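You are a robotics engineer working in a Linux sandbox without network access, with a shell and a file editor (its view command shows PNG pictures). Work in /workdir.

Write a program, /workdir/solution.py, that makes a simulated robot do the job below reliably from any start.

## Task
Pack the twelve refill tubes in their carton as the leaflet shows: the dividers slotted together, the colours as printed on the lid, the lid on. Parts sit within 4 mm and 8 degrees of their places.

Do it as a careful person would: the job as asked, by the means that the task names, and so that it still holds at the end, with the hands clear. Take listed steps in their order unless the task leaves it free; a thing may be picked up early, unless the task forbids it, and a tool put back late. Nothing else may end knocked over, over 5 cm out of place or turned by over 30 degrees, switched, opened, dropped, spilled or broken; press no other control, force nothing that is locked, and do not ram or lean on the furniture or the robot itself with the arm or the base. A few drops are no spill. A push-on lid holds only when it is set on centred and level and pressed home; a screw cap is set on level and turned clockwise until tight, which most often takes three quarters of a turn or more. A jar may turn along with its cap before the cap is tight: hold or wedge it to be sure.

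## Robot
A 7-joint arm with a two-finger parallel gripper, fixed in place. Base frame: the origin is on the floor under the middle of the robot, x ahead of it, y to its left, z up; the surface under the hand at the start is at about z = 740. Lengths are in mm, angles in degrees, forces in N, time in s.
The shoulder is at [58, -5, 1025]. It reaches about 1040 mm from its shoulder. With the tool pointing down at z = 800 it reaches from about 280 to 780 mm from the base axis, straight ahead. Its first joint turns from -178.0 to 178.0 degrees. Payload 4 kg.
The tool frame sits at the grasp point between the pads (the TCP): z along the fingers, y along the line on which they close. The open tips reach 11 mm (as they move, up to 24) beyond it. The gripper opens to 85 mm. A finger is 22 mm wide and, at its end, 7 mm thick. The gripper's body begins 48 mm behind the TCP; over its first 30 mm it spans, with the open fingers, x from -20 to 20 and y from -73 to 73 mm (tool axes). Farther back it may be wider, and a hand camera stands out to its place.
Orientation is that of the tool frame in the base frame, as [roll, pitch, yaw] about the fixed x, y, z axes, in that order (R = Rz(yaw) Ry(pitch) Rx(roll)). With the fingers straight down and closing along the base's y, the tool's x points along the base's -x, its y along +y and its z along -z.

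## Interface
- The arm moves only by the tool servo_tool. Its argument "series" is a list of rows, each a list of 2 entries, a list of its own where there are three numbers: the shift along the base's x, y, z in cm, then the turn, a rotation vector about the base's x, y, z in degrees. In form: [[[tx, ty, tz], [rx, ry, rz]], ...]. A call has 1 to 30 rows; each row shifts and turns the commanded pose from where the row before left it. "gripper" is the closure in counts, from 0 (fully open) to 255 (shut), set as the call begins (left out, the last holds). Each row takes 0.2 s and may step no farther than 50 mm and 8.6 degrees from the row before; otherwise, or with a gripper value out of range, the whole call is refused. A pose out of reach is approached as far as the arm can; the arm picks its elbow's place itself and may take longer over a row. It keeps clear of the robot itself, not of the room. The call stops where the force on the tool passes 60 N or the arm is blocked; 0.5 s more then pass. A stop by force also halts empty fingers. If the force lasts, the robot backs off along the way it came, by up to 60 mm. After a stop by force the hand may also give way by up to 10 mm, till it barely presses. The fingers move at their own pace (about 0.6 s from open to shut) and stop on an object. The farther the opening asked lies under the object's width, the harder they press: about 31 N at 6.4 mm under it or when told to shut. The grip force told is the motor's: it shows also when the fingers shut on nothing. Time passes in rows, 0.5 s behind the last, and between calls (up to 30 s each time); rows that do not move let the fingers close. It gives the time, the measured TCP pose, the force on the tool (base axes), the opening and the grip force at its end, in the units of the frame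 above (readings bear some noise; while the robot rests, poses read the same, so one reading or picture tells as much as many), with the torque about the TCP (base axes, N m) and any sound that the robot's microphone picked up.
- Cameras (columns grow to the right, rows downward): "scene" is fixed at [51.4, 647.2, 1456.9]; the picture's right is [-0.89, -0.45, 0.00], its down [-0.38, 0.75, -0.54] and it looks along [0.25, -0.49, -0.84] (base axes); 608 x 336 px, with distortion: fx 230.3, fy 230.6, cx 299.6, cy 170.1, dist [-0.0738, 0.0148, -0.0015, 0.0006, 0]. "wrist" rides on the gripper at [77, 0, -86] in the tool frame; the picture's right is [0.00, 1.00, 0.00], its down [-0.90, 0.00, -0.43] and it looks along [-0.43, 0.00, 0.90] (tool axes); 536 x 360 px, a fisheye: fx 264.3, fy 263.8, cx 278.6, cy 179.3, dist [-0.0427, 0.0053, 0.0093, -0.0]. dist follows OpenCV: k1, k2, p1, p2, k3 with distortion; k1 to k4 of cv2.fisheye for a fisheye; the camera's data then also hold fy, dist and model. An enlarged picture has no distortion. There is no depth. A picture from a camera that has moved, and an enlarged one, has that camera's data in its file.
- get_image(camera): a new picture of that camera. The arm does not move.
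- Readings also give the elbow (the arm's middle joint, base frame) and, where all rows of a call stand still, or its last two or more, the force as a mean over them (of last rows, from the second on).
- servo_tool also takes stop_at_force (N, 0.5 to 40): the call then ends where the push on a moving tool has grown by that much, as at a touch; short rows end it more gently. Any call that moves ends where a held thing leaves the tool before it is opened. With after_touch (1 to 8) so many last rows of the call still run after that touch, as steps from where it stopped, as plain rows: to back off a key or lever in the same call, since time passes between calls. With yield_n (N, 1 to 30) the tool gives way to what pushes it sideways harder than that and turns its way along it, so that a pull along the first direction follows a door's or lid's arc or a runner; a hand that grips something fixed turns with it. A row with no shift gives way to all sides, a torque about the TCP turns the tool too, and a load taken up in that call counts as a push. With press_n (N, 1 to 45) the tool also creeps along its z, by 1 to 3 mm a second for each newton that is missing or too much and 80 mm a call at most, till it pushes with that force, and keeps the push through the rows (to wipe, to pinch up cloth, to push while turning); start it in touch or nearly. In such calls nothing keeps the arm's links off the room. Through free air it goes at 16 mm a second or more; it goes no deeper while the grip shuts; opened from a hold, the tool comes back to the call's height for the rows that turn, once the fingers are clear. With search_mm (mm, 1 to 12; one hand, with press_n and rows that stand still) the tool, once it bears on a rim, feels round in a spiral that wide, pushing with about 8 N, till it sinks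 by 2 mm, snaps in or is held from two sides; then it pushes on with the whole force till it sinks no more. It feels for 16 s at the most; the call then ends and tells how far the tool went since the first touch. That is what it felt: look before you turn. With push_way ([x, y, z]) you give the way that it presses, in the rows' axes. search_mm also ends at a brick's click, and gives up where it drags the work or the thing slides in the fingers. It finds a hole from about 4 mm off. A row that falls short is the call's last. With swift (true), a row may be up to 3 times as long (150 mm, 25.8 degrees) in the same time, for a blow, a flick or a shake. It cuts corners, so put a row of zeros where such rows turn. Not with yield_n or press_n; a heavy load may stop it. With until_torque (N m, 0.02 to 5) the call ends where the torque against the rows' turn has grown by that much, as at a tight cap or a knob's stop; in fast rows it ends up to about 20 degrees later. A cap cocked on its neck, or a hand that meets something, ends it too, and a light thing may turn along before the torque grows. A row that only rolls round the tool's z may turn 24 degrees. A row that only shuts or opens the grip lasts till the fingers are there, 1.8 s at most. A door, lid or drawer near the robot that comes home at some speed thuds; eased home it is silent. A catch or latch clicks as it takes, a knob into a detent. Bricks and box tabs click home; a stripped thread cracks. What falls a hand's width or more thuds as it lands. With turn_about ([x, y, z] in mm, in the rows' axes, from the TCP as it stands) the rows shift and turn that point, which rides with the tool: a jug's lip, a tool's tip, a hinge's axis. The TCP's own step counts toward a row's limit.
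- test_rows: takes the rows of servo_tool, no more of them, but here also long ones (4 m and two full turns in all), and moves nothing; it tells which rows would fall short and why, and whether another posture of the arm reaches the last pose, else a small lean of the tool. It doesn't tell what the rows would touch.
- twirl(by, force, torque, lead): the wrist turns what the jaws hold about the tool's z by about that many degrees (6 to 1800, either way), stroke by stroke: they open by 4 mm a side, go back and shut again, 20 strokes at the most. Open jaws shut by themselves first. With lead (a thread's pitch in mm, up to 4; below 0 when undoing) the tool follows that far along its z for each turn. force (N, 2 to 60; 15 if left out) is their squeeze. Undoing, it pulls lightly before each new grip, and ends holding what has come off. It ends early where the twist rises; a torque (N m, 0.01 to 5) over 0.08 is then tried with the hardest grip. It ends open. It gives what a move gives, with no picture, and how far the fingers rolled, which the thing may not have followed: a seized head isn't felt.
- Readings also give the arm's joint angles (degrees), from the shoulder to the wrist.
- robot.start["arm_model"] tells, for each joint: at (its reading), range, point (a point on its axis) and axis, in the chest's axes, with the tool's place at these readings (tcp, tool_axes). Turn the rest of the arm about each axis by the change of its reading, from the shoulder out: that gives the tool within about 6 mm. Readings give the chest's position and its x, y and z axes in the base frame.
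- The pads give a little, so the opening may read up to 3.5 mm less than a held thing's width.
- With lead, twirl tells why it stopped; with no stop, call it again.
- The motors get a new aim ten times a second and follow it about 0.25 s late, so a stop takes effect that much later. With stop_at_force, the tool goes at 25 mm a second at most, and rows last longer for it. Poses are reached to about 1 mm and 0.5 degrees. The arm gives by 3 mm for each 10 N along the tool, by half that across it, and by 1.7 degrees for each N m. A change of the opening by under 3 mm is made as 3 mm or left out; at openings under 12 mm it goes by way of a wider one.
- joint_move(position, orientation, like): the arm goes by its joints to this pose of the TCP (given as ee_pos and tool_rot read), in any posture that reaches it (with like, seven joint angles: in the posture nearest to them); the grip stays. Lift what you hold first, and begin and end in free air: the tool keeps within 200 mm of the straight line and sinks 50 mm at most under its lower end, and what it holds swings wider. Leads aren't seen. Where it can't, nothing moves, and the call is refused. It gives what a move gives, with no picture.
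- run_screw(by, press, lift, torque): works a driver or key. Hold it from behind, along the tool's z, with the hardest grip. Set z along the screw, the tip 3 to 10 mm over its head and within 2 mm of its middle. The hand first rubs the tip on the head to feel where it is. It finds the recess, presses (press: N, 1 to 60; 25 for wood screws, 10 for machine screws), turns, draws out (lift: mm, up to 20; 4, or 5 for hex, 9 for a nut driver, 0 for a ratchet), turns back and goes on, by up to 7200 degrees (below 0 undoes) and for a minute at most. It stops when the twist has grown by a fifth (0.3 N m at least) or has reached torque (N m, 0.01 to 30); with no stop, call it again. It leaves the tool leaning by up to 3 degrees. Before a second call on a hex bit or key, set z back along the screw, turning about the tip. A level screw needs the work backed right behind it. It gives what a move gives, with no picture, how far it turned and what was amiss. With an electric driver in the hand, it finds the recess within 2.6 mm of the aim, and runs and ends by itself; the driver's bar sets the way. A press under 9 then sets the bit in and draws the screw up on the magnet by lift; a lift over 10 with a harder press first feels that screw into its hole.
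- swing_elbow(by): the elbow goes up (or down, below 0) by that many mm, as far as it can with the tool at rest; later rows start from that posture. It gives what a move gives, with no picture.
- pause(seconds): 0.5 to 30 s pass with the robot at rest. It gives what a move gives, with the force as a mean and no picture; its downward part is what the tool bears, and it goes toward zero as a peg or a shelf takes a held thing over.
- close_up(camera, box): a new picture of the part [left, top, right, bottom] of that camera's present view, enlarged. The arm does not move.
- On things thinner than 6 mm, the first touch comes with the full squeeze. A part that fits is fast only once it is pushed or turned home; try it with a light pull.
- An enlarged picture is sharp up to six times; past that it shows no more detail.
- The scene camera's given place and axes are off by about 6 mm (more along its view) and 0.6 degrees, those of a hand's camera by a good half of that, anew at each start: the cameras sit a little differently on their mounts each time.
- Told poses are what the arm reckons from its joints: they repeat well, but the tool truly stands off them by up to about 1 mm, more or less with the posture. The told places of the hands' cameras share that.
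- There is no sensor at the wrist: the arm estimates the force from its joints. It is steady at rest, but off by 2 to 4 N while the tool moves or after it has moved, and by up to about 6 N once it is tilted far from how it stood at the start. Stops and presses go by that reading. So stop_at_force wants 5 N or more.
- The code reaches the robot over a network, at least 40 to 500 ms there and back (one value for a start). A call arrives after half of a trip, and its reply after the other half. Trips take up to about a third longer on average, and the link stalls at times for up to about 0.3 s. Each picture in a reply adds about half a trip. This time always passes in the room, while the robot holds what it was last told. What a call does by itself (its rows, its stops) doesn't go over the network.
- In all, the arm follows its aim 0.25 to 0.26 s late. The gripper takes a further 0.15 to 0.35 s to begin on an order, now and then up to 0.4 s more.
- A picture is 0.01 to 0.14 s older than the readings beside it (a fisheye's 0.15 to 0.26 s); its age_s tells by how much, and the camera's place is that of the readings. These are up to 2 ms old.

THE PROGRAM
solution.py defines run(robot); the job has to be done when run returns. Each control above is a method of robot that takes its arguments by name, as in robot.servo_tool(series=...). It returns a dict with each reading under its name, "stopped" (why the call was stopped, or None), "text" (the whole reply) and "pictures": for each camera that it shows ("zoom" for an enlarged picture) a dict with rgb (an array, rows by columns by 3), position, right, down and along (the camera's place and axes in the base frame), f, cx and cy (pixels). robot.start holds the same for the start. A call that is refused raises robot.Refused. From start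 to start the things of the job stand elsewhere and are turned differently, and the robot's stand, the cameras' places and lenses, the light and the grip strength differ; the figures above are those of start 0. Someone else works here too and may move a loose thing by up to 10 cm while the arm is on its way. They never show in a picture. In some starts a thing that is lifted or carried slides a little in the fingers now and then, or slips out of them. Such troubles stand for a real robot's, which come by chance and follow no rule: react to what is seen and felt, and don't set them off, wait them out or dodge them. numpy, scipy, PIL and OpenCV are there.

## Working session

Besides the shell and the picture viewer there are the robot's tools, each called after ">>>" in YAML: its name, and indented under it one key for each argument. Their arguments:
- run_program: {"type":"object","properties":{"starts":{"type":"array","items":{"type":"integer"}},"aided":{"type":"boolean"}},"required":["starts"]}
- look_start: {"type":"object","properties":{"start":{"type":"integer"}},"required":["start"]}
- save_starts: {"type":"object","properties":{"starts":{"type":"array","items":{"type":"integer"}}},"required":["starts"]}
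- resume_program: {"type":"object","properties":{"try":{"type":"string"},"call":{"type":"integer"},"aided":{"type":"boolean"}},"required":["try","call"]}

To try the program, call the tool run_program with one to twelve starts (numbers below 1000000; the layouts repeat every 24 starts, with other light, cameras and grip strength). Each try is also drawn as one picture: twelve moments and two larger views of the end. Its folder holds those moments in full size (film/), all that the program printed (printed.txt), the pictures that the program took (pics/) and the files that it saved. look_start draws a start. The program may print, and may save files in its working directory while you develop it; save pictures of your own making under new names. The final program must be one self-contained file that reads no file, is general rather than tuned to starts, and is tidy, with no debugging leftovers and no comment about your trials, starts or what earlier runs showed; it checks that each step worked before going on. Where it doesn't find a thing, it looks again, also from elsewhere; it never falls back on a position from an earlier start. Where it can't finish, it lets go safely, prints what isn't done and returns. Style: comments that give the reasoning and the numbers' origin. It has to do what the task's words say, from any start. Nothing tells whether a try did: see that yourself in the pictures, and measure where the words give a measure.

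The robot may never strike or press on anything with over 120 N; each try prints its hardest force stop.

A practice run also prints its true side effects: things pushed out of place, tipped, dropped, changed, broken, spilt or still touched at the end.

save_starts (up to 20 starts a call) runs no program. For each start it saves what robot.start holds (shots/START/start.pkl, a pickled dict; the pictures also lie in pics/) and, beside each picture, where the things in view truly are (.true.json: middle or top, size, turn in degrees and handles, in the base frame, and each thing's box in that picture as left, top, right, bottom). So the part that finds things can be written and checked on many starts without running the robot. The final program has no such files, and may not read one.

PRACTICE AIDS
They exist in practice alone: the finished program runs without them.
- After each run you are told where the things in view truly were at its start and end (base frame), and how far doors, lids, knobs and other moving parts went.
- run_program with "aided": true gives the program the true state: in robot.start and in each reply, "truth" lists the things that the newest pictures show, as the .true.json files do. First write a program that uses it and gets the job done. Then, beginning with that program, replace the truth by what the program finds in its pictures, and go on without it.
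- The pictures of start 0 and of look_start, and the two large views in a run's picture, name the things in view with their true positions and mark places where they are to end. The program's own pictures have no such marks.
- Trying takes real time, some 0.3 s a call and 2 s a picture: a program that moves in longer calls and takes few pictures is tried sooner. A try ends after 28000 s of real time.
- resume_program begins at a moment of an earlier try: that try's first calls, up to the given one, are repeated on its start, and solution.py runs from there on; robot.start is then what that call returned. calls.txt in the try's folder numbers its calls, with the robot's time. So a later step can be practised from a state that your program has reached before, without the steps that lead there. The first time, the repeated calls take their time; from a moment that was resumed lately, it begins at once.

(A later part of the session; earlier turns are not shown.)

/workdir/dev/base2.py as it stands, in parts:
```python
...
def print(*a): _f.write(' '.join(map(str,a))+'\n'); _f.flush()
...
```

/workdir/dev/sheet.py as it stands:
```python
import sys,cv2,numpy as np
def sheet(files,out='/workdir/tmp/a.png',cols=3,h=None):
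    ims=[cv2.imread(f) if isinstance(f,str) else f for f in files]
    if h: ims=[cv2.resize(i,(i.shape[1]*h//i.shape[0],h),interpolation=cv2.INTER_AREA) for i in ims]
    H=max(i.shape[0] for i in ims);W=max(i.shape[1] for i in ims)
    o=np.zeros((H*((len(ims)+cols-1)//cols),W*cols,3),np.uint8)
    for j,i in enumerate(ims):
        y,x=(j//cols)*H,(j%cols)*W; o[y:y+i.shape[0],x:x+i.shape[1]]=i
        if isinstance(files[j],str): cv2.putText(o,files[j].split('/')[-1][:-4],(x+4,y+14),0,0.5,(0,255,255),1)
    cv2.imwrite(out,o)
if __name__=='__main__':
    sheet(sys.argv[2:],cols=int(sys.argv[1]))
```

>>> run_program:
  starts: [0,1,4,5,10,14,15,17,22,23]
  aided: true

```text
start 0: the program ran to its end; ended at 26 s after 13 calls; force stops 0; side effects: none; picture: runs/010_start0/film.png
truly, at the start (base frame, mm): tube carton middle [468.0, 501.0, 775.0], turned -47.0 degrees; short divider middle [149.0, 510.0, 770.0], turned 64.0 degrees; short divider middle [177.0, 496.0, 770.0], turned 64.0 degrees; short divider middle [206.0, 482.0, 770.0], turned 64.0 degrees; short divider middle [235.0, 468.0, 770.0], turned 64.0 degrees; short divider middle [264.0, 454.0, 770.0], turned 64.0 degrees; long divider middle [201.0, 640.0, 770.0], turned -45.0 degrees; red refill tube middle [595.0, 362.0, 770.0], turned 30.0 degrees; blue refill tube middle [668.0, 13.0, 770.0], turned -82.0 degrees; yellow refill tube middle [827.0, 397.0, 770.0], turned -45.0 degrees; yellow refill tube middle [441.0, 320.0, 770.0], turned -85.0 degrees; red refill tube middle [409.0, 391.0, 770.0], turned 156.0 degrees; blue refill tube middle [716.0, 138.0, 770.0], turned 23.0 degrees; blue refill tube middle [560.0, 216.0, 770.0], turned -140.0 degrees; red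 refill tube middle [499.0, 112.0, 770.0], turned 149.0 degrees; yellow refill tube middle [333.0, 312.0, 770.0], turned 88.0 degrees
truly, at the end (base frame, mm): tube carton middle [468.0, 501.0, 775.0], turned -47.0 degrees; short divider middle [149.0, 510.0, 770.0], turned 64.0 degrees; short divider middle [177.0, 496.0, 770.0], turned 64.0 degrees; short divider middle [206.0, 482.0, 770.0], turned 64.0 degrees; short divider middle [235.0, 468.0, 770.0], turned 64.0 degrees; short divider middle [264.0, 454.0, 770.0], turned 64.0 degrees; long divider middle [201.0, 640.0, 770.0], turned -45.0 degrees; red refill tube middle [595.0, 362.0, 770.0], turned 30.0 degrees; blue refill tube middle [668.0, 13.0, 770.0], turned -82.0 degrees; yellow refill tube middle [827.0, 397.0, 770.0], turned -45.0 degrees; yellow refill tube middle [441.0, 320.0, 770.0], turned -85.0 degrees; red refill tube middle [409.0, 391.0, 770.0], turned 156.0 degrees; blue refill tube middle [716.0, 138.0, 770.0], turned 23.0 degrees; blue refill tube middle [560.0, 216.0, 770.0], turned -140.0 degrees; red refill tube middle [499.0, 112.0, 770.0], turned 149.0 degrees; yellow refill tube middle [333.0, 312.0, 770.0], turned 88.0 degrees

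start 1: the program ran to its end; ended at 26 s after 14 calls; force stops 0; side effects: none; picture: runs/010_start1/film.png
truly, at the start (base frame, mm): tube carton middle [350.0, 546.0, 775.0], turned -42.0 degrees; short divider middle [-45.0, 734.0, 770.0], turned 39.0 degrees; short divider middle [-24.0, 709.0, 770.0], turned 39.0 degrees; short divider middle [-4.0, 684.0, 770.0], turned 39.0 degrees; short divider middle [16.0, 660.0, 770.0], turned 39.0 degrees; short divider middle [37.0, 635.0, 770.0], turned 39.0 degrees; long divider middle [94.0, 766.0, 770.0], turned -43.0 degrees; red refill tube middle [357.0, 687.0, 770.0], turned -10.0 degrees; blue refill tube middle [642.0, 443.0, 770.0], turned 38.0 degrees; yellow refill tube middle [332.0, 420.0, 770.0], turned -151.0 degrees; yellow refill tube middle [534.0, 501.0, 770.0], turned 7.0 degrees; red refill tube middle [698.0, 312.0, 770.0], turned -7.0 degrees; blue refill tube middle [180.0, 541.0, 770.0], turned -157.0 degrees; blue refill tube middle [234.0, 414.0, 770.0], turned 69.0 degrees; red refill tube middle [301.0, 342.0, 770.0], turned 154.0 degrees; yellow refill tube middle [621.0, 212.0, 770.0], turned -41.0 degrees
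truly, at the end (base frame, mm): tube carton middle [350.0, 546.0, 775.0], turned -42.0 degrees; short divider middle [-45.0, 734.0, 770.0], turned 39.0 degrees; short divider middle [-24.0, 709.0, 770.0], turned 39.0 degrees; short divider middle [-4.0, 684.0, 770.0], turned 39.0 degrees; short divider middle [16.0, 660.0, 770.0], turned 39.0 degrees; short divider middle [37.0, 635.0, 770.0], turned 39.0 degrees; long divider middle [94.0, 766.0, 770.0], turned -43.0 degrees; red refill tube middle [357.0, 687.0, 770.0], turned -10.0 degrees; yellow refill tube middle [332.0, 420.0, 770.0], turned -151.0 degrees; yellow refill tube middle [534.0, 501.0, 770.0], turned 7.0 degrees; blue refill tube middle [180.0, 541.0, 770.0], turned -157.0 degrees; blue refill tube middle [234.0, 414.0, 770.0], turned 69.0 degrees; red refill tube middle [301.0, 342.0, 770.0], turned 154.0 degrees; yellow refill tube middle [621.0, 212.0, 770.0], turned -41.0 degrees; yellow refill tube middle [571.0, 168.0, 770.0], turned -61.0 degrees; blue refill tube middle [455.0, 389.0, 770.0], turned -111.0 degrees

start 4: the program ran to its end; ended at 24 s after 13 calls; force stops 0; side effects: none; picture: runs/010_start4/film.png
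truly, at the start (base frame, mm): tube carton middle [314.0, 519.0, 775.0], turned 39.0 degrees; short divider middle [35.0, 663.0, 770.0], turned 47.0 degrees; short divider middle [58.0, 641.0, 770.0], turned 47.0 degrees; short divider middle [82.0, 620.0, 770.0], turned 47.0 degrees; short divider middle [105.0, 598.0, 770.0], turned 47.0 degrees; short divider middle [129.0, 576.0, 770.0], turned 47.0 degrees; long divider middle [133.0, 710.0, 770.0], turned -48.0 degrees; red refill tube middle [488.0, 217.0, 770.0], turned 41.0 degrees; blue refill tube middle [808.0, 396.0, 770.0], turned -51.0 degrees; yellow refill tube middle [552.0, 186.0, 770.0], turned -19.0 degrees; yellow refill tube middle [650.0, 157.0, 770.0], turned 139.0 degrees; red refill tube middle [479.0, 489.0, 770.0], turned 55.0 degrees; blue refill tube middle [452.0, 389.0, 770.0], turned -17.0 degrees; blue refill tube middle [593.0, 245.0, 770.0], turned 35.0 degrees; red refill tube middle [572.0, 389.0, 770.0], turned -78.0 degrees; yellow refill tube middle [546.0, 275.0, 770.0], turned 143.0 degrees
truly, at the end (base frame, mm): tube carton middle [314.0, 519.0, 775.0], turned 39.0 degrees; short divider middle [35.0, 663.0, 770.0], turned 47.0 degrees; short divider middle [58.0, 641.0, 770.0], turned 47.0 degrees; short divider middle [82.0, 620.0, 770.0], turned 47.0 degrees; short divider middle [105.0, 598.0, 770.0], turned 47.0 degrees; short divider middle [129.0, 576.0, 770.0], turned 47.0 degrees; long divider middle [133.0, 710.0, 770.0], turned -48.0 degrees; red refill tube middle [488.0, 217.0, 770.0], turned 41.0 degrees; blue refill tube middle [808.0, 396.0, 770.0], turned -51.0 degrees; yellow refill tube middle [552.0, 186.0, 770.0], turned -19.0 degrees;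 yellow refill tube middle [650.0, 157.0, 770.0], turned 139.0 degrees; red refill tube middle [479.0, 489.0, 770.0], turned 55.0 degrees; blue refill tube middle [452.0, 389.0, 770.0], turned -17.0 degrees; red refill tube middle [572.0, 389.0, 770.0], turned -78.0 degrees; yellow refill tube middle [546.0, 275.0, 770.0], turned 143.0 degrees; red refill tube middle [588.0, 472.0, 770.0], turned -17.0 degrees

start 5: the program ran to its end; ended at 28 s after 13 calls; force stops 0; side effects: none; picture: runs/010_start5/film.png
truly, at the start (base frame, mm): tube carton middle [578.0, 160.0, 775.0], turned -83.0 degrees; short divider middle [397.0, 539.0, 770.0], turned -10.0 degrees; short divider middle [391.0, 507.0, 770.0], turned -10.0 degrees; short divider middle [385.0, 476.0, 770.0], turned -10.0 degrees; short divider middle [379.0, 445.0, 770.0], turned -10.0 degrees; short divider middle [373.0, 413.0, 770.0], turned -10.0 degrees; long divider middle [496.0, 469.0, 770.0], turned -81.0 degrees; red refill tube middle [327.0, -106.0, 770.0], turned -176.0 degrees; blue refill tube middle [513.0, -247.0, 770.0], turned 4.0 degrees; yellow refill tube middle [654.0, -257.0, 770.0], turned 115.0 degrees; yellow refill tube middle [330.0, -271.0, 770.0], turned -76.0 degrees; red refill tube middle [378.0, -48.0, 770.0], turned -41.0 degrees; blue refill tube middle [483.0, -86.0, 770.0], turned -100.0 degrees; blue refill tube middle [566.0, -150.0, 770.0], turned 49.0 degrees; red refill tube middle [371.0, -192.0, 770.0], turned 103.0 degrees; yellow refill tube middle [383.0, 157.0, 770.0], turned 157.0 degrees
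truly, at the end (base frame, mm): tube carton middle [578.0, 160.0, 775.0], turned -83.0 degrees; short divider middle [397.0, 539.0, 770.0], turned -10.0 degrees; short divider middle [391.0, 507.0, 770.0], turned -10.0 degrees; short divider middle [385.0, 476.0, 770.0], turned -10.0 degrees; short divider middle [379.0, 445.0, 770.0], turned -10.0 degrees; short divider middle [373.0, 413.0, 770.0], turned -10.0 degrees; long divider middle [496.0, 469.0, 770.0], turned -81.0 degrees; red refill tube middle [327.0, -106.0, 770.0], turned -176.0 degrees; blue refill tube middle [513.0, -247.0, 770.0], turned 4.0 degrees; yellow refill tube middle [654.0, -257.0, 770.0], turned 115.0 degrees; yellow refill tube middle [330.0, -271.0, 770.0], turned -76.0 degrees; red refill tube middle [378.0, -48.0, 770.0], turned -41.0 degrees; blue refill tube middle [483.0, -86.0, 770.0], turned -100.0 degrees; blue refill tube middle [566.0, -150.0, 770.0], turned 49.0 degrees; red refill tube middle [371.0, -192.0, 770.0], turned 103.0 degrees; yellow refill tube middle [383.0, 157.0, 770.0], turned 157.0 degrees

start 10: the program ran to its end; ended at 22 s after 12 calls; force stops 0; side effects: none; picture: runs/010_start10/film.png
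truly, at the start (base frame, mm): tube carton middle [413.0, 473.0, 775.0], turned -105.0 degrees; short divider middle [33.0, 642.0, 770.0], turned 42.0 degrees; short divider middle [54.0, 618.0, 770.0], turned 42.0 degrees; short divider middle [76.0, 594.0, 770.0], turned 42.0 degrees; short divider middle [97.0, 571.0, 770.0], turned 42.0 degrees; short divider middle [119.0, 547.0, 770.0], turned 42.0 degrees; long divider middle [166.0, 666.0, 770.0], turned -43.0 degrees; red refill tube middle [299.0, 320.0, 770.0], turned 80.0 degrees; blue refill tube middle [709.0, 213.0, 770.0], turned 106.0 degrees; yellow refill tube middle [543.0, 216.0, 770.0], turned 20.0 degrees; yellow refill tube middle [615.0, 397.0, 770.0], turned 38.0 degrees; red refill tube middle [795.0, 380.0, 770.0], turned 4.0 degrees; blue refill tube middle [557.0, 371.0, 770.0], turned 109.0 degrees; blue refill tube middle [743.0, 72.0, 770.0], turned 174.0 degrees; red refill tube middle [603.0, 170.0, 770.0], turned -21.0 degrees; yellow refill tube middle [729.0, 291.0, 770.0], turned 77.0 degrees
truly, at the end (base frame, mm): tube carton middle [413.0, 473.0, 775.0], turned -105.0 degrees; short divider middle [33.0, 642.0, 770.0], turned 42.0 degrees; short divider middle [54.0, 618.0, 770.0], turned 42.0 degrees; short divider middle [76.0, 594.0, 770.0], turned 42.0 degrees; short divider middle [97.0, 571.0, 770.0], turned 42.0 degrees; short divider middle [119.0, 547.0, 770.0], turned 42.0 degrees; long divider middle [166.0, 666.0, 770.0], turned -43.0 degrees; red refill tube middle [299.0, 320.0, 770.0], turned 80.0 degrees; blue refill tube middle [709.0, 213.0, 770.0], turned 106.0 degrees; yellow refill tube middle [543.0, 216.0, 770.0], turned 20.0 degrees; yellow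 refill tube middle [615.0, 397.0, 770.0], turned 38.0 degrees; red refill tube middle [795.0, 380.0, 770.0], turned 4.0 degrees; blue refill tube middle [557.0, 371.0, 770.0], turned 109.0 degrees; blue refill tube middle [743.0, 72.0, 770.0], turned 174.0 degrees; red refill tube middle [603.0, 170.0, 770.0], turned -21.0 degrees; yellow refill tube middle [729.0, 291.0, 770.0], turned 77.0 degrees

start 14: the program ran to its end; ended at 29 s after 13 calls; force stops 0; side effects: none; picture: runs/010_start14/film.png
truly, at the start (base frame, mm): tube carton middle [722.0, 186.0, 775.0], turned -91.0 degrees; short divider middle [487.0, 587.0, 770.0], turned 3.0 degrees; short divider middle [489.0, 555.0, 770.0], turned 3.0 degrees; short divider middle [491.0, 523.0, 770.0], turned 3.0 degrees; short divider middle [492.0, 491.0, 770.0], turned 3.0 degrees; short divider middle [494.0, 459.0, 770.0], turned 3.0 degrees; long divider middle [586.0, 448.0, 770.0], turned -90.0 degrees; red refill tube middle [578.0, -54.0, 770.0], turned 88.0 degrees; blue refill tube middle [706.0, -193.0, 770.0], turned 60.0 degrees; yellow refill tube middle [591.0, 117.0, 770.0], turned 24.0 degrees; yellow refill tube middle [669.0, 12.0, 770.0], turned -81.0 degrees; red refill tube middle [444.0, 45.0, 770.0], turned 86.0 degrees; blue refill tube middle [570.0, -315.0, 770.0], turned 133.0 degrees; blue refill tube middle [502.0, -131.0, 770.0], turned 98.0 degrees; red refill tube middle [590.0, 23.0, 770.0], turned -179.0 degrees; yellow refill tube middle [632.0, -241.0, 770.0], turned -31.0 degrees
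truly, at the end (base frame, mm): tube carton middle [722.0, 186.0, 775.0], turned -91.0 degrees; short divider middle [487.0, 587.0, 770.0], turned 3.0 degrees; short divider middle [489.0, 555.0, 770.0], turned 3.0 degrees; short divider middle [491.0, 523.0, 770.0], turned 3.0 degrees; short divider middle [492.0, 491.0, 770.0], turned 3.0 degrees; short divider middle [494.0, 459.0, 770.0], turned 3.0 degrees; long divider middle [586.0, 448.0, 770.0], turned -90.0 degrees; red refill tube middle [578.0, -54.0, 770.0], turned 88.0 degrees; blue refill tube middle [706.0, -193.0, 770.0], turned 60.0 degrees; yellow refill tube middle [591.0, 117.0, 770.0], turned 24.0 degrees; yellow refill tube middle [669.0, 12.0, 770.0], turned -81.0 degrees; red refill tube middle [444.0, 45.0, 770.0], turned 86.0 degrees; blue refill tube middle [570.0, -315.0, 770.0], turned 133.0 degrees; blue refill tube middle [502.0, -131.0, 770.0], turned 98.0 degrees; red refill tube middle [590.0, 23.0, 770.0], turned -179.0 degrees; yellow refill tube middle [632.0, -241.0, 770.0], turned -31.0 degrees

start 15: the program ran to its end; ended at 26 s after 13 calls; force stops 0; side effects: none; picture: runs/010_start15/film.png
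truly, at the start (base frame, mm): tube carton middle [335.0, 505.0, 775.0], turned -42.0 degrees; short divider middle [17.0, 572.0, 770.0], turned 54.0 degrees; short divider middle [43.0, 553.0, 770.0], turned 54.0 degrees; short divider middle [69.0, 534.0, 770.0], turned 54.0 degrees; short divider middle [95.0, 516.0, 770.0], turned 54.0 degrees; short divider middle [121.0, 497.0, 770.0], turned 54.0 degrees; long divider middle [53.0, 698.0, 770.0], turned -51.0 degrees; red refill tube middle [516.0, 379.0, 770.0], turned -107.0 degrees; blue refill tube middle [506.0, 189.0, 770.0], turned -67.0 degrees; yellow refill tube middle [653.0, 143.0, 770.0], turned 50.0 degrees; yellow refill tube middle [488.0, 323.0, 770.0], turned 125.0 degrees; red refill tube middle [265.0, 417.0, 770.0], turned -11.0 degrees; blue refill tube middle [243.0, 303.0, 770.0], turned 138.0 degrees; blue refill tube middle [496.0, 485.0, 770.0], turned -11.0 degrees; red refill tube middle [640.0, 309.0, 770.0], turned 20.0 degrees; yellow refill tube middle [383.0, 306.0, 770.0], turned -160.0 degrees
truly, at the end (base frame, mm): tube carton middle [335.0, 505.0, 775.0], turned -42.0 degrees; short divider middle [17.0, 572.0, 770.0], turned 54.0 degrees; short divider middle [43.0, 553.0, 770.0], turned 54.0 degrees; short divider middle [69.0, 534.0, 770.0], turned 54.0 degrees; short divider middle [95.0, 516.0, 770.0], turned 54.0 degrees; short divider middle [121.0, 497.0, 770.0], turned 54.0 degrees; long divider middle [53.0, 698.0, 770.0], turned -51.0 degrees; red refill tube middle [516.0, 379.0, 770.0], turned -107.0 degrees; blue refill tube middle [506.0, 189.0, 770.0], turned -67.0 degrees; yellow refill tube middle [488.0, 323.0, 770.0], turned 125.0 degrees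; red refill tube middle [265.0, 417.0, 770.0], turned -11.0 degrees; blue refill tube middle [243.0, 303.0, 770.0], turned 138.0 degrees; blue refill tube middle [496.0, 485.0, 770.0], turned -11.0 degrees; red refill tube middle [640.0, 309.0, 770.0], turned 20.0 degrees; yellow refill tube middle [383.0, 306.0, 770.0], turned -160.0 degrees; yellow refill tube middle [424.0, 100.0, 770.0], turned 132.0 degrees

start 17: the program ran to its end; ended at 26 s after 14 calls; force stops 0; side effects: none; picture: runs/010_start17/film.png
truly, at the start (base frame, mm): tube carton middle [392.0, 527.0, 775.0], turned 50.0 degrees; short divider middle [80.0, 633.0, 770.0], turned 45.0 degrees; short divider middle [103.0, 610.0, 770.0], turned 45.0 degrees; short divider middle [125.0, 587.0, 770.0], turned 45.0 degrees; short divider middle [148.0, 565.0, 770.0], turned 45.0 degrees; short divider middle [170.0, 542.0, 770.0], turned 45.0 degrees; long divider middle [171.0, 684.0, 770.0], turned -44.0 degrees; red refill tube middle [564.0, 515.0, 770.0], turned 135.0 degrees; blue refill tube middle [501.0, 414.0, 770.0], turned 130.0 degrees; yellow refill tube middle [565.0, 375.0, 770.0], turned 31.0 degrees; yellow refill tube middle [496.0, 189.0, 770.0], turned -34.0 degrees; red refill tube middle [546.0, 288.0, 770.0], turned 29.0 degrees; blue refill tube middle [396.0, 261.0, 770.0], turned 172.0 degrees; blue refill tube middle [655.0, 227.0, 770.0], turned 19.0 degrees; red refill tube middle [437.0, 216.0, 770.0], turned 1.0 degrees; yellow refill tube middle [320.0, 346.0, 770.0], turned -12.0 degrees
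truly, at the end (base frame, mm): tube carton middle [392.0, 527.0, 775.0], turned 50.0 degrees; short divider middle [80.0, 633.0, 770.0], turned 45.0 degrees; short divider middle [103.0, 610.0, 770.0], turned 45.0 degrees; short divider middle [125.0, 587.0, 770.0], turned 45.0 degrees; short divider middle [148.0, 565.0, 770.0], turned 45.0 degrees; short divider middle [170.0, 542.0, 770.0], turned 45.0 degrees; long divider middle [171.0, 684.0, 770.0], turned -44.0 degrees; red refill tube middle [564.0, 515.0, 770.0], turned 135.0 degrees; blue refill tube middle [501.0, 414.0, 770.0], turned 130.0 degrees; yellow refill tube middle [565.0, 375.0, 770.0], turned 31.0 degrees; yellow refill tube middle [496.0, 189.0, 770.0], turned -34.0 degrees; red refill tube middle [546.0, 288.0, 770.0], turned 29.0 degrees; blue refill tube middle [396.0, 261.0, 770.0], turned 172.0 degrees; blue refill tube middle [655.0, 227.0, 770.0], turned 19.0 degrees; red refill tube middle [437.0, 216.0, 770.0], turned 1.0 degrees; yellow refill tube middle [320.0, 346.0, 770.0], turned -12.0 degrees

start 22: the program ran to its end; ended at 25 s after 13 calls; force stops 0; side effects: none; picture: runs/010_start22/film.png
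truly, at the start (base frame, mm): tube carton middle [525.0, 465.0, 775.0], turned 128.0 degrees; short divider middle [90.0, 618.0, 770.0], turned 58.0 degrees; short divider middle [117.0, 601.0, 770.0], turned 58.0 degrees; short divider middle [144.0, 584.0, 770.0], turned 58.0 degrees; short divider middle [171.0, 567.0, 770.0], turned 58.0 degrees; short divider middle [198.0, 550.0, 770.0], turned 58.0 degrees; long divider middle [271.0, 617.0, 770.0], turned -42.0 degrees; red refill tube middle [421.0, 612.0, 770.0], turned -143.0 degrees; blue refill tube middle [656.0, 324.0, 770.0], turned -34.0 degrees; yellow refill tube middle [285.0, 501.0, 770.0], turned -68.0 degrees; yellow refill tube middle [726.0, 142.0, 770.0], turned 87.0 degrees; red refill tube middle [440.0, 263.0, 770.0], turned 35.0 degrees; blue refill tube middle [704.0, 217.0, 770.0], turned -104.0 degrees; blue refill tube middle [624.0, 173.0, 770.0], turned 157.0 degrees; red refill tube middle [691.0, 27.0, 770.0], turned 103.0 degrees; yellow refill tube middle [354.0, 421.0, 770.0], turned 41.0 degrees
truly, at the end (base frame, mm): tube carton middle [525.0, 465.0, 775.0], turned 128.0 degrees; short divider middle [90.0, 618.0, 770.0], turned 58.0 degrees; short divider middle [117.0, 601.0, 770.0], turned 58.0 degrees; short divider middle [144.0, 584.0, 770.0], turned 58.0 degrees; short divider middle [171.0, 567.0, 770.0], turned 58.0 degrees; short divider middle [198.0, 550.0, 770.0], turned 58.0 degrees; long divider middle [271.0, 617.0, 770.0], turned -42.0 degrees; red refill tube middle [421.0, 612.0, 770.0], turned -143.0 degrees; blue refill tube middle [656.0, 324.0, 770.0], turned -34.0 degrees; yellow refill tube middle [285.0, 501.0, 770.0], turned -68.0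 degrees; yellow refill tube middle [726.0, 142.0, 770.0], turned 87.0 degrees; red refill tube middle [440.0, 263.0, 770.0], turned 35.0 degrees; blue refill tube middle [704.0, 217.0, 770.0], turned -104.0 degrees; blue refill tube middle [624.0, 173.0, 770.0], turned 157.0 degrees; red refill tube middle [691.0, 27.0, 770.0], turned 103.0 degrees; yellow refill tube middle [354.0, 421.0, 770.0], turned 41.0 degrees

start 23: the program ran to its end; ended at 22 s after 12 calls; force stops 0; side effects: none; picture: runs/010_start23/film.png
truly, at the start (base frame, mm): tube carton middle [460.0, -511.0, 775.0], turned 177.0 degrees; short divider middle [764.0, -343.0, 770.0], turned -99.0 degrees; short divider middle [732.0, -338.0, 770.0], turned -99.0 degrees; short divider middle [701.0, -333.0, 770.0], turned -99.0 degrees; short divider middle [669.0, -329.0, 770.0], turned -99.0 degrees; short divider middle [637.0, -324.0, 770.0], turned -99.0 degrees; long divider middle [759.0, -443.0, 770.0], turned 177.0 degrees; red refill tube middle [35.0, -308.0, 770.0], turned 4.0 degrees; blue refill tube middle [43.0, -496.0, 770.0], turned 25.0 degrees; yellow refill tube middle [384.0, -403.0, 770.0], turned 143.0 degrees; yellow refill tube middle [173.0, -564.0, 770.0], turned 4.0 degrees; red refill tube middle [175.0, -492.0, 770.0], turned -179.0 degrees; blue refill tube middle [215.0, -376.0, 770.0], turned -77.0 degrees; blue refill tube middle [280.0, -454.0, 770.0], turned -63.0 degrees; red refill tube middle [115.0, -410.0, 770.0], turned 66.0 degrees; yellow refill tube middle [554.0, -294.0, 770.0], turned -33.0 degrees
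truly, at the end (base frame, mm): tube carton middle [460.0, -511.0, 775.0], turned 177.0 degrees; short divider middle [764.0, -343.0, 770.0], turned -99.0 degrees; short divider middle [732.0, -338.0, 770.0], turned -99.0 degrees; short divider middle [701.0, -333.0, 770.0], turned -99.0 degrees; short divider middle [669.0, -329.0, 770.0], turned -99.0 degrees; short divider middle [637.0, -324.0, 770.0], turned -99.0 degrees; red refill tube middle [35.0, -308.0, 770.0], turned 4.0 degrees; blue refill tube middle [43.0, -496.0, 770.0], turned 25.0 degrees; yellow refill tube middle [384.0, -403.0, 770.0], turned 143.0 degrees; yellow refill tube middle [173.0, -564.0, 770.0], turned 4.0 degrees; red refill tube middle [175.0, -492.0, 770.0], turned -179.0 degrees; blue refill tube middle [215.0, -376.0, 770.0], turned -77.0 degrees; blue refill tube middle [280.0, -454.0, 770.0], turned -63.0 degrees; red refill tube middle [115.0, -410.0, 770.0], turned 66.0 degrees; yellow refill tube middle [554.0, -294.0, 770.0], turned -33.0 degrees; yellow refill tube middle [102.0, -686.0, 770.0], turned 153.0 degrees
```

```bash
cd /workdir; grep -h real runs/010_*/log.txt | tr '\n' ' '; cut -c1-220 runs/010_start4/log.txt | head -12; cat > dev/load.py <<'E'
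import pickle,numpy as np,cv2,sys,os
np.set_printoptions(precision=2,suppress=True,linewidth=200)
def calls(run):
    out=[]
    with open(f'/workdir/runs/{run}/calls.pkl','rb') as f:
        while True:
            try: out.append(pickle.load(f))
            except EOFError: break
    return out
def pics(run):
    """(call number, picture, last reading, truth)"""
    out=[];last=None
    for n,name,kw,r in calls(run):
        if 'ee_pos' in r: last=r
        if n>0:
            for c,P in (r.get('pictures') or {}).items(): out.append((n,P,last,r.get('truth')))
    return out
E
cd dev; python3 - <<'E'
from load import *
from sheet import sheet
ims=[]
for s in (0,4,5,17,22,23):
    P=pics(f'010_start{s}')
    ims+=[P[i][1]['rgb'][:,:,::-1] for i in ((0,1,2) if s in(0,4,23) else (1,))]
sheet(ims,cols=3)
E
```

```text
real 41.56 cpu 0.40 real 53.60 cpu 0.50 real 43.37 cpu 0.43 real 48.45 cpu 0.34 real 43.85 cpu 0.42 real 43.97 cpu 0.47 real 49.31 cpu 0.50 real 47.14 cpu 0.48 real 44.28 cpu 0.43 real 52.43 cpu 0.50 [  60.1     0.12 1024.8 ] 420.75 314.28 309.50
[272.84 103.6    0.    35.56   0.  ] True
  #1 servo 27  t 6.00 [515.3, 251.7, 1040.0] [-179.8, -29.9, 28.6] F [0.4, 1.7, -0.7] w 85.20 0.10 q [6, 12, -26, 102, 11, 36, -10] 
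  #2 get_image wrist
[272.84 103.6    0.    35.56   0.  ] True
  #3 servo 10  t 8.60 [287.9, 466.7, 1039.9] [179.8, -30.1, 64.3] F [-0.6, 0.3, 0.1] w 85.20 0.00 q [32, 14, -38, 102, 18, 36, -15] 
  #4 swing 0 {'by': 300} t 10.60 [288.0, 466.7, 1039.6] [179.9, -30.1, 64.2] F [-1.0, 0.4, 0.2] w 85.20 0.10 q [59, 10, -5, 103, 1, 35, -1] out of reach, approached as far as the arm can: row 1
  #5 get_image wrist
[272.84 103.6   -0.    35.56   0.  ] True
  #6 servo 10  t 13.20 [-20.2, 514.2, 1040.7] [-179.9, -30.1, 99.0] F [0.7, 0.1, -1.5] w 85.20 0.20 q [80, 12, -21, 102, 8, 35, -7] 
  #7 get_image wrist
[152.1   75.99   0.    65.58  80.  ] True
```

View /workdir/tmp/a.png

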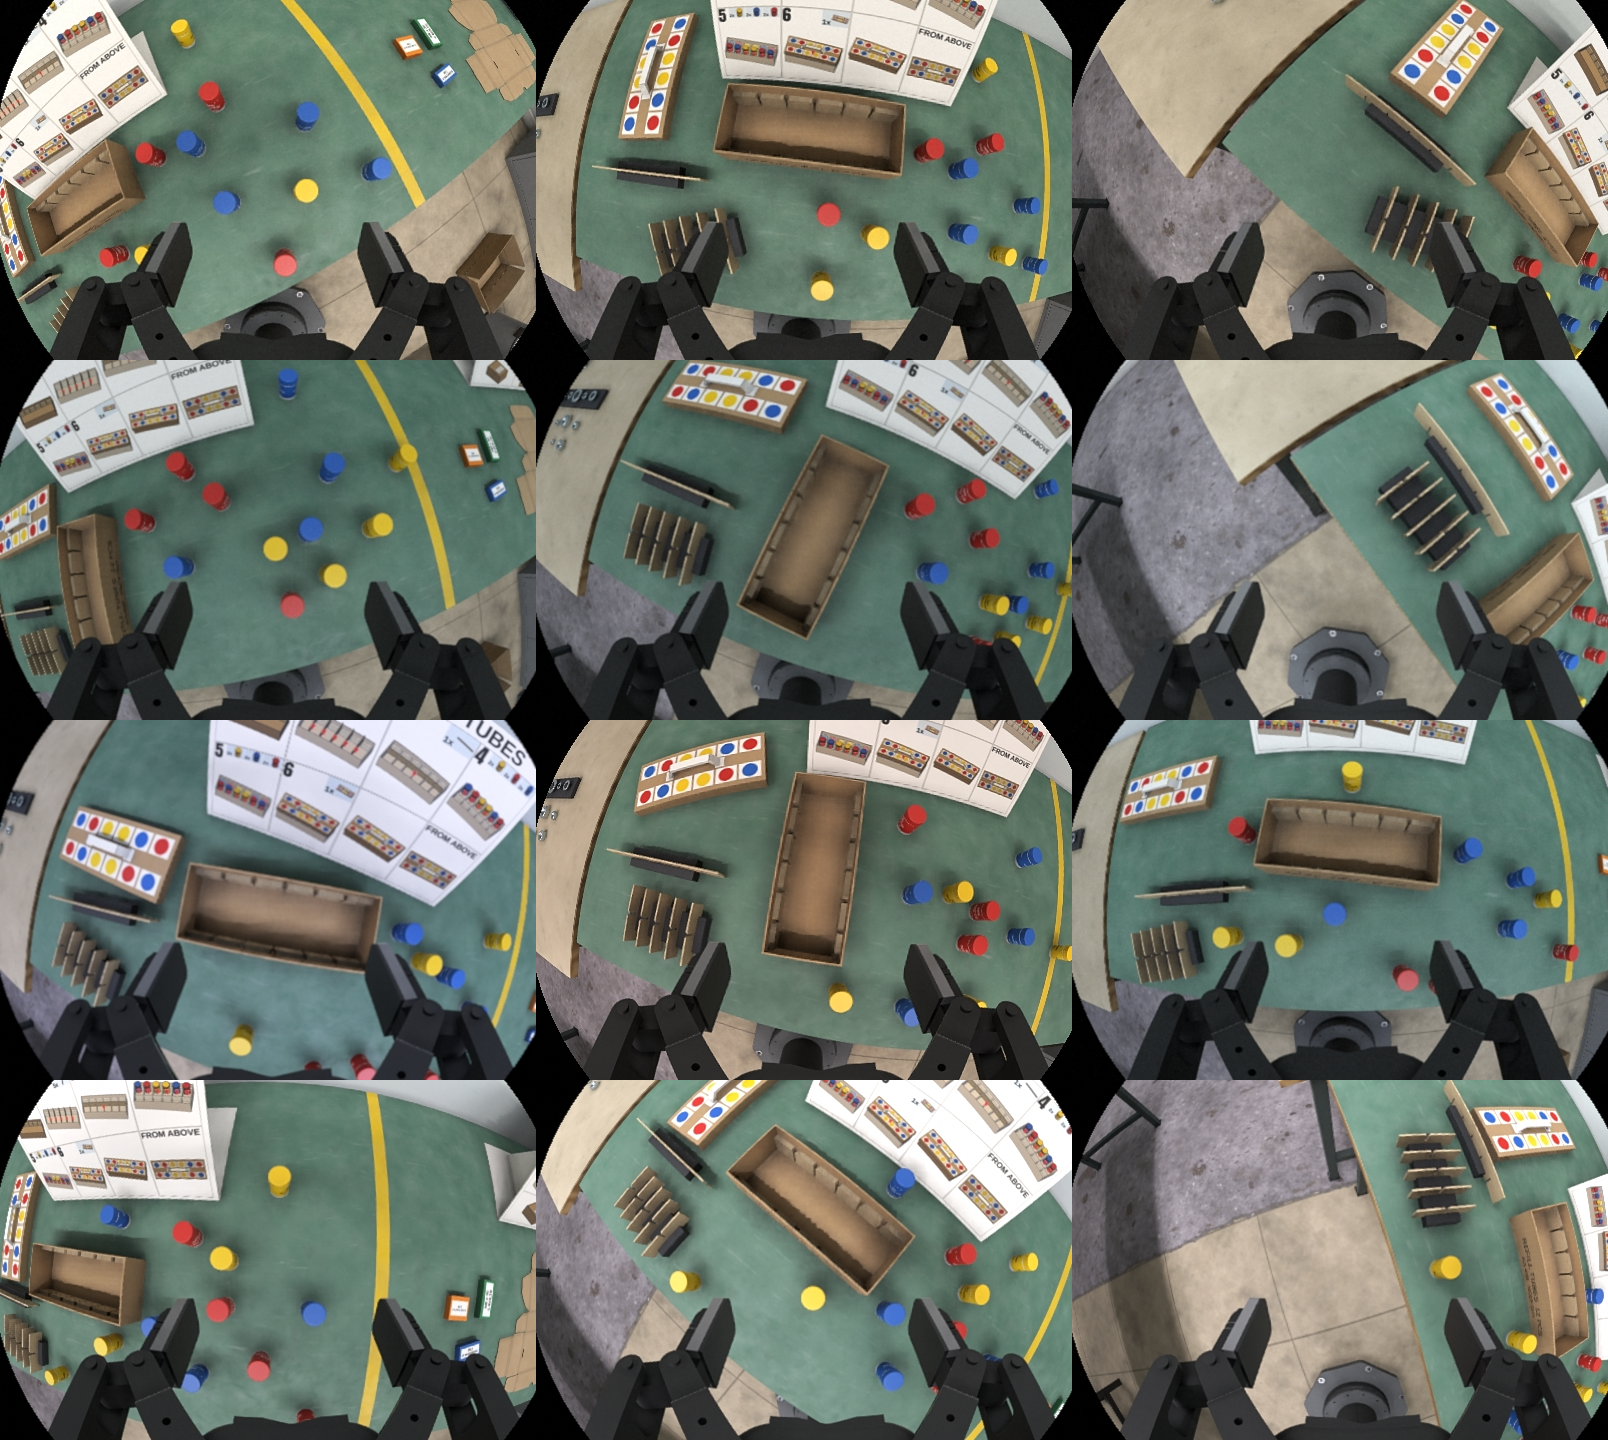

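```bash
cd /workdir/dev; cat > t2.py <<'E'
from load import *
from sheet import sheet
plot=np.zeros((900,1100,3),np.uint8)+40
for s in (0,1,4,5,10,14,15,17,22,23):
    o=[]
    for n,P,last,T in pics(f'010_start{s}'):
        rgb=P['rgb']; hsv=cv2.cvtColor(rgb,cv2.COLOR_RGB2HSV)
        m=(hsv[...,0]>50)&(hsv[...,0]<95)&(hsv[...,1]>35)&(hsv[...,1]<160)&(hsv[...,2]>40)
        g=np.median(rgb[m],0); o.append(g)
        x=rgb.astype(np.float32)/g*[85,122,100]
        gr=cv2.morphologyEx(rgb,cv2.MORPH_GRADIENT,np.ones((3,3))).max(2)
        k=(gr<30)&(x.max(2)>50); x=x[k][::7]; S=x.sum(1)
        u=((x[:,0]-x[:,1])/S*900+450).astype(int); v=((x[:,1]-x[:,2])/S*900+450).astype(int)
        ok=(u>=0)&(u<1100)&(v>=0)&(v<900); plot[v[ok],u[ok]]=np.clip(x[ok][:,::-1]*1.2,0,255)
    print(s,*o)
for a in np.arange(-.5,.8,.1):
    cv2.line(plot,(int(a*900+450),0),(int(a*900+450),900),(70,70,70),1);cv2.line(plot,(0,int(a*900+450)),(1100,int(a*900+450)),(70,70,70),1)
    cv2.putText(plot,'%.1f'%a,(int(a*900+450),12),0,.4,(255,255,255));cv2.putText(plot,'%.1f'%a,(0,int(a*900+450)),0,.4,(255,255,255))
cv2.imwrite('/workdir/tmp/a.png',plot)
E
python3 t2.py
```

```text
0 [102. 132. 112.] [ 96. 123. 105.] [ 94. 121. 104.] [108. 135. 116.] [ 91. 116.  99.] [119. 147. 128.]
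1 [ 96. 118. 100.] [ 94. 115.  98.] [ 81. 100.  85.] [ 90. 110.  94.] [ 84. 103.  87.] [82. 99. 85.]
4 [ 80. 110.  98.] [ 77. 104.  94.] [ 96. 132. 118.] [ 86. 116. 105.] [ 76. 103.  93.] [ 94. 126. 114.]
5 [ 76. 104. 102.] [ 91. 122. 121.] [ 90. 122. 121.] [102. 134. 135.] [ 84. 111. 111.] [101. 132. 133.]
10 [113. 148. 136.] [101. 131. 120.] [104. 137. 125.] [120. 154. 143.] [106. 136. 125.] [132. 169. 156.]
14 [ 93. 108.  88.] [ 95. 110.  90.] [104. 122.  99.] [ 93. 107.  88.] [ 96. 111.  91.] [ 90. 103.  85.]
15 [ 86. 113. 102.] [ 87. 112. 103.] [75. 99. 90.] [77. 98. 90.] [ 80. 104.  95.] [77. 99. 91.]
17 [ 91. 114.  98.] [ 94. 117. 101.] [116. 145. 125.] [102. 126. 108.] [ 85. 105.  91.] [104. 128. 111.]
22 [ 92. 127. 117.] [ 87. 121. 111.] [ 95. 131. 120.] [ 92. 123. 115.] [ 87. 120. 111.] [ 92. 123. 115.]
23 [ 96. 124. 110.] [107. 138. 123.] [106. 136. 120.] [112. 141. 127.] [103. 129. 116.] [105. 131. 118.]
```

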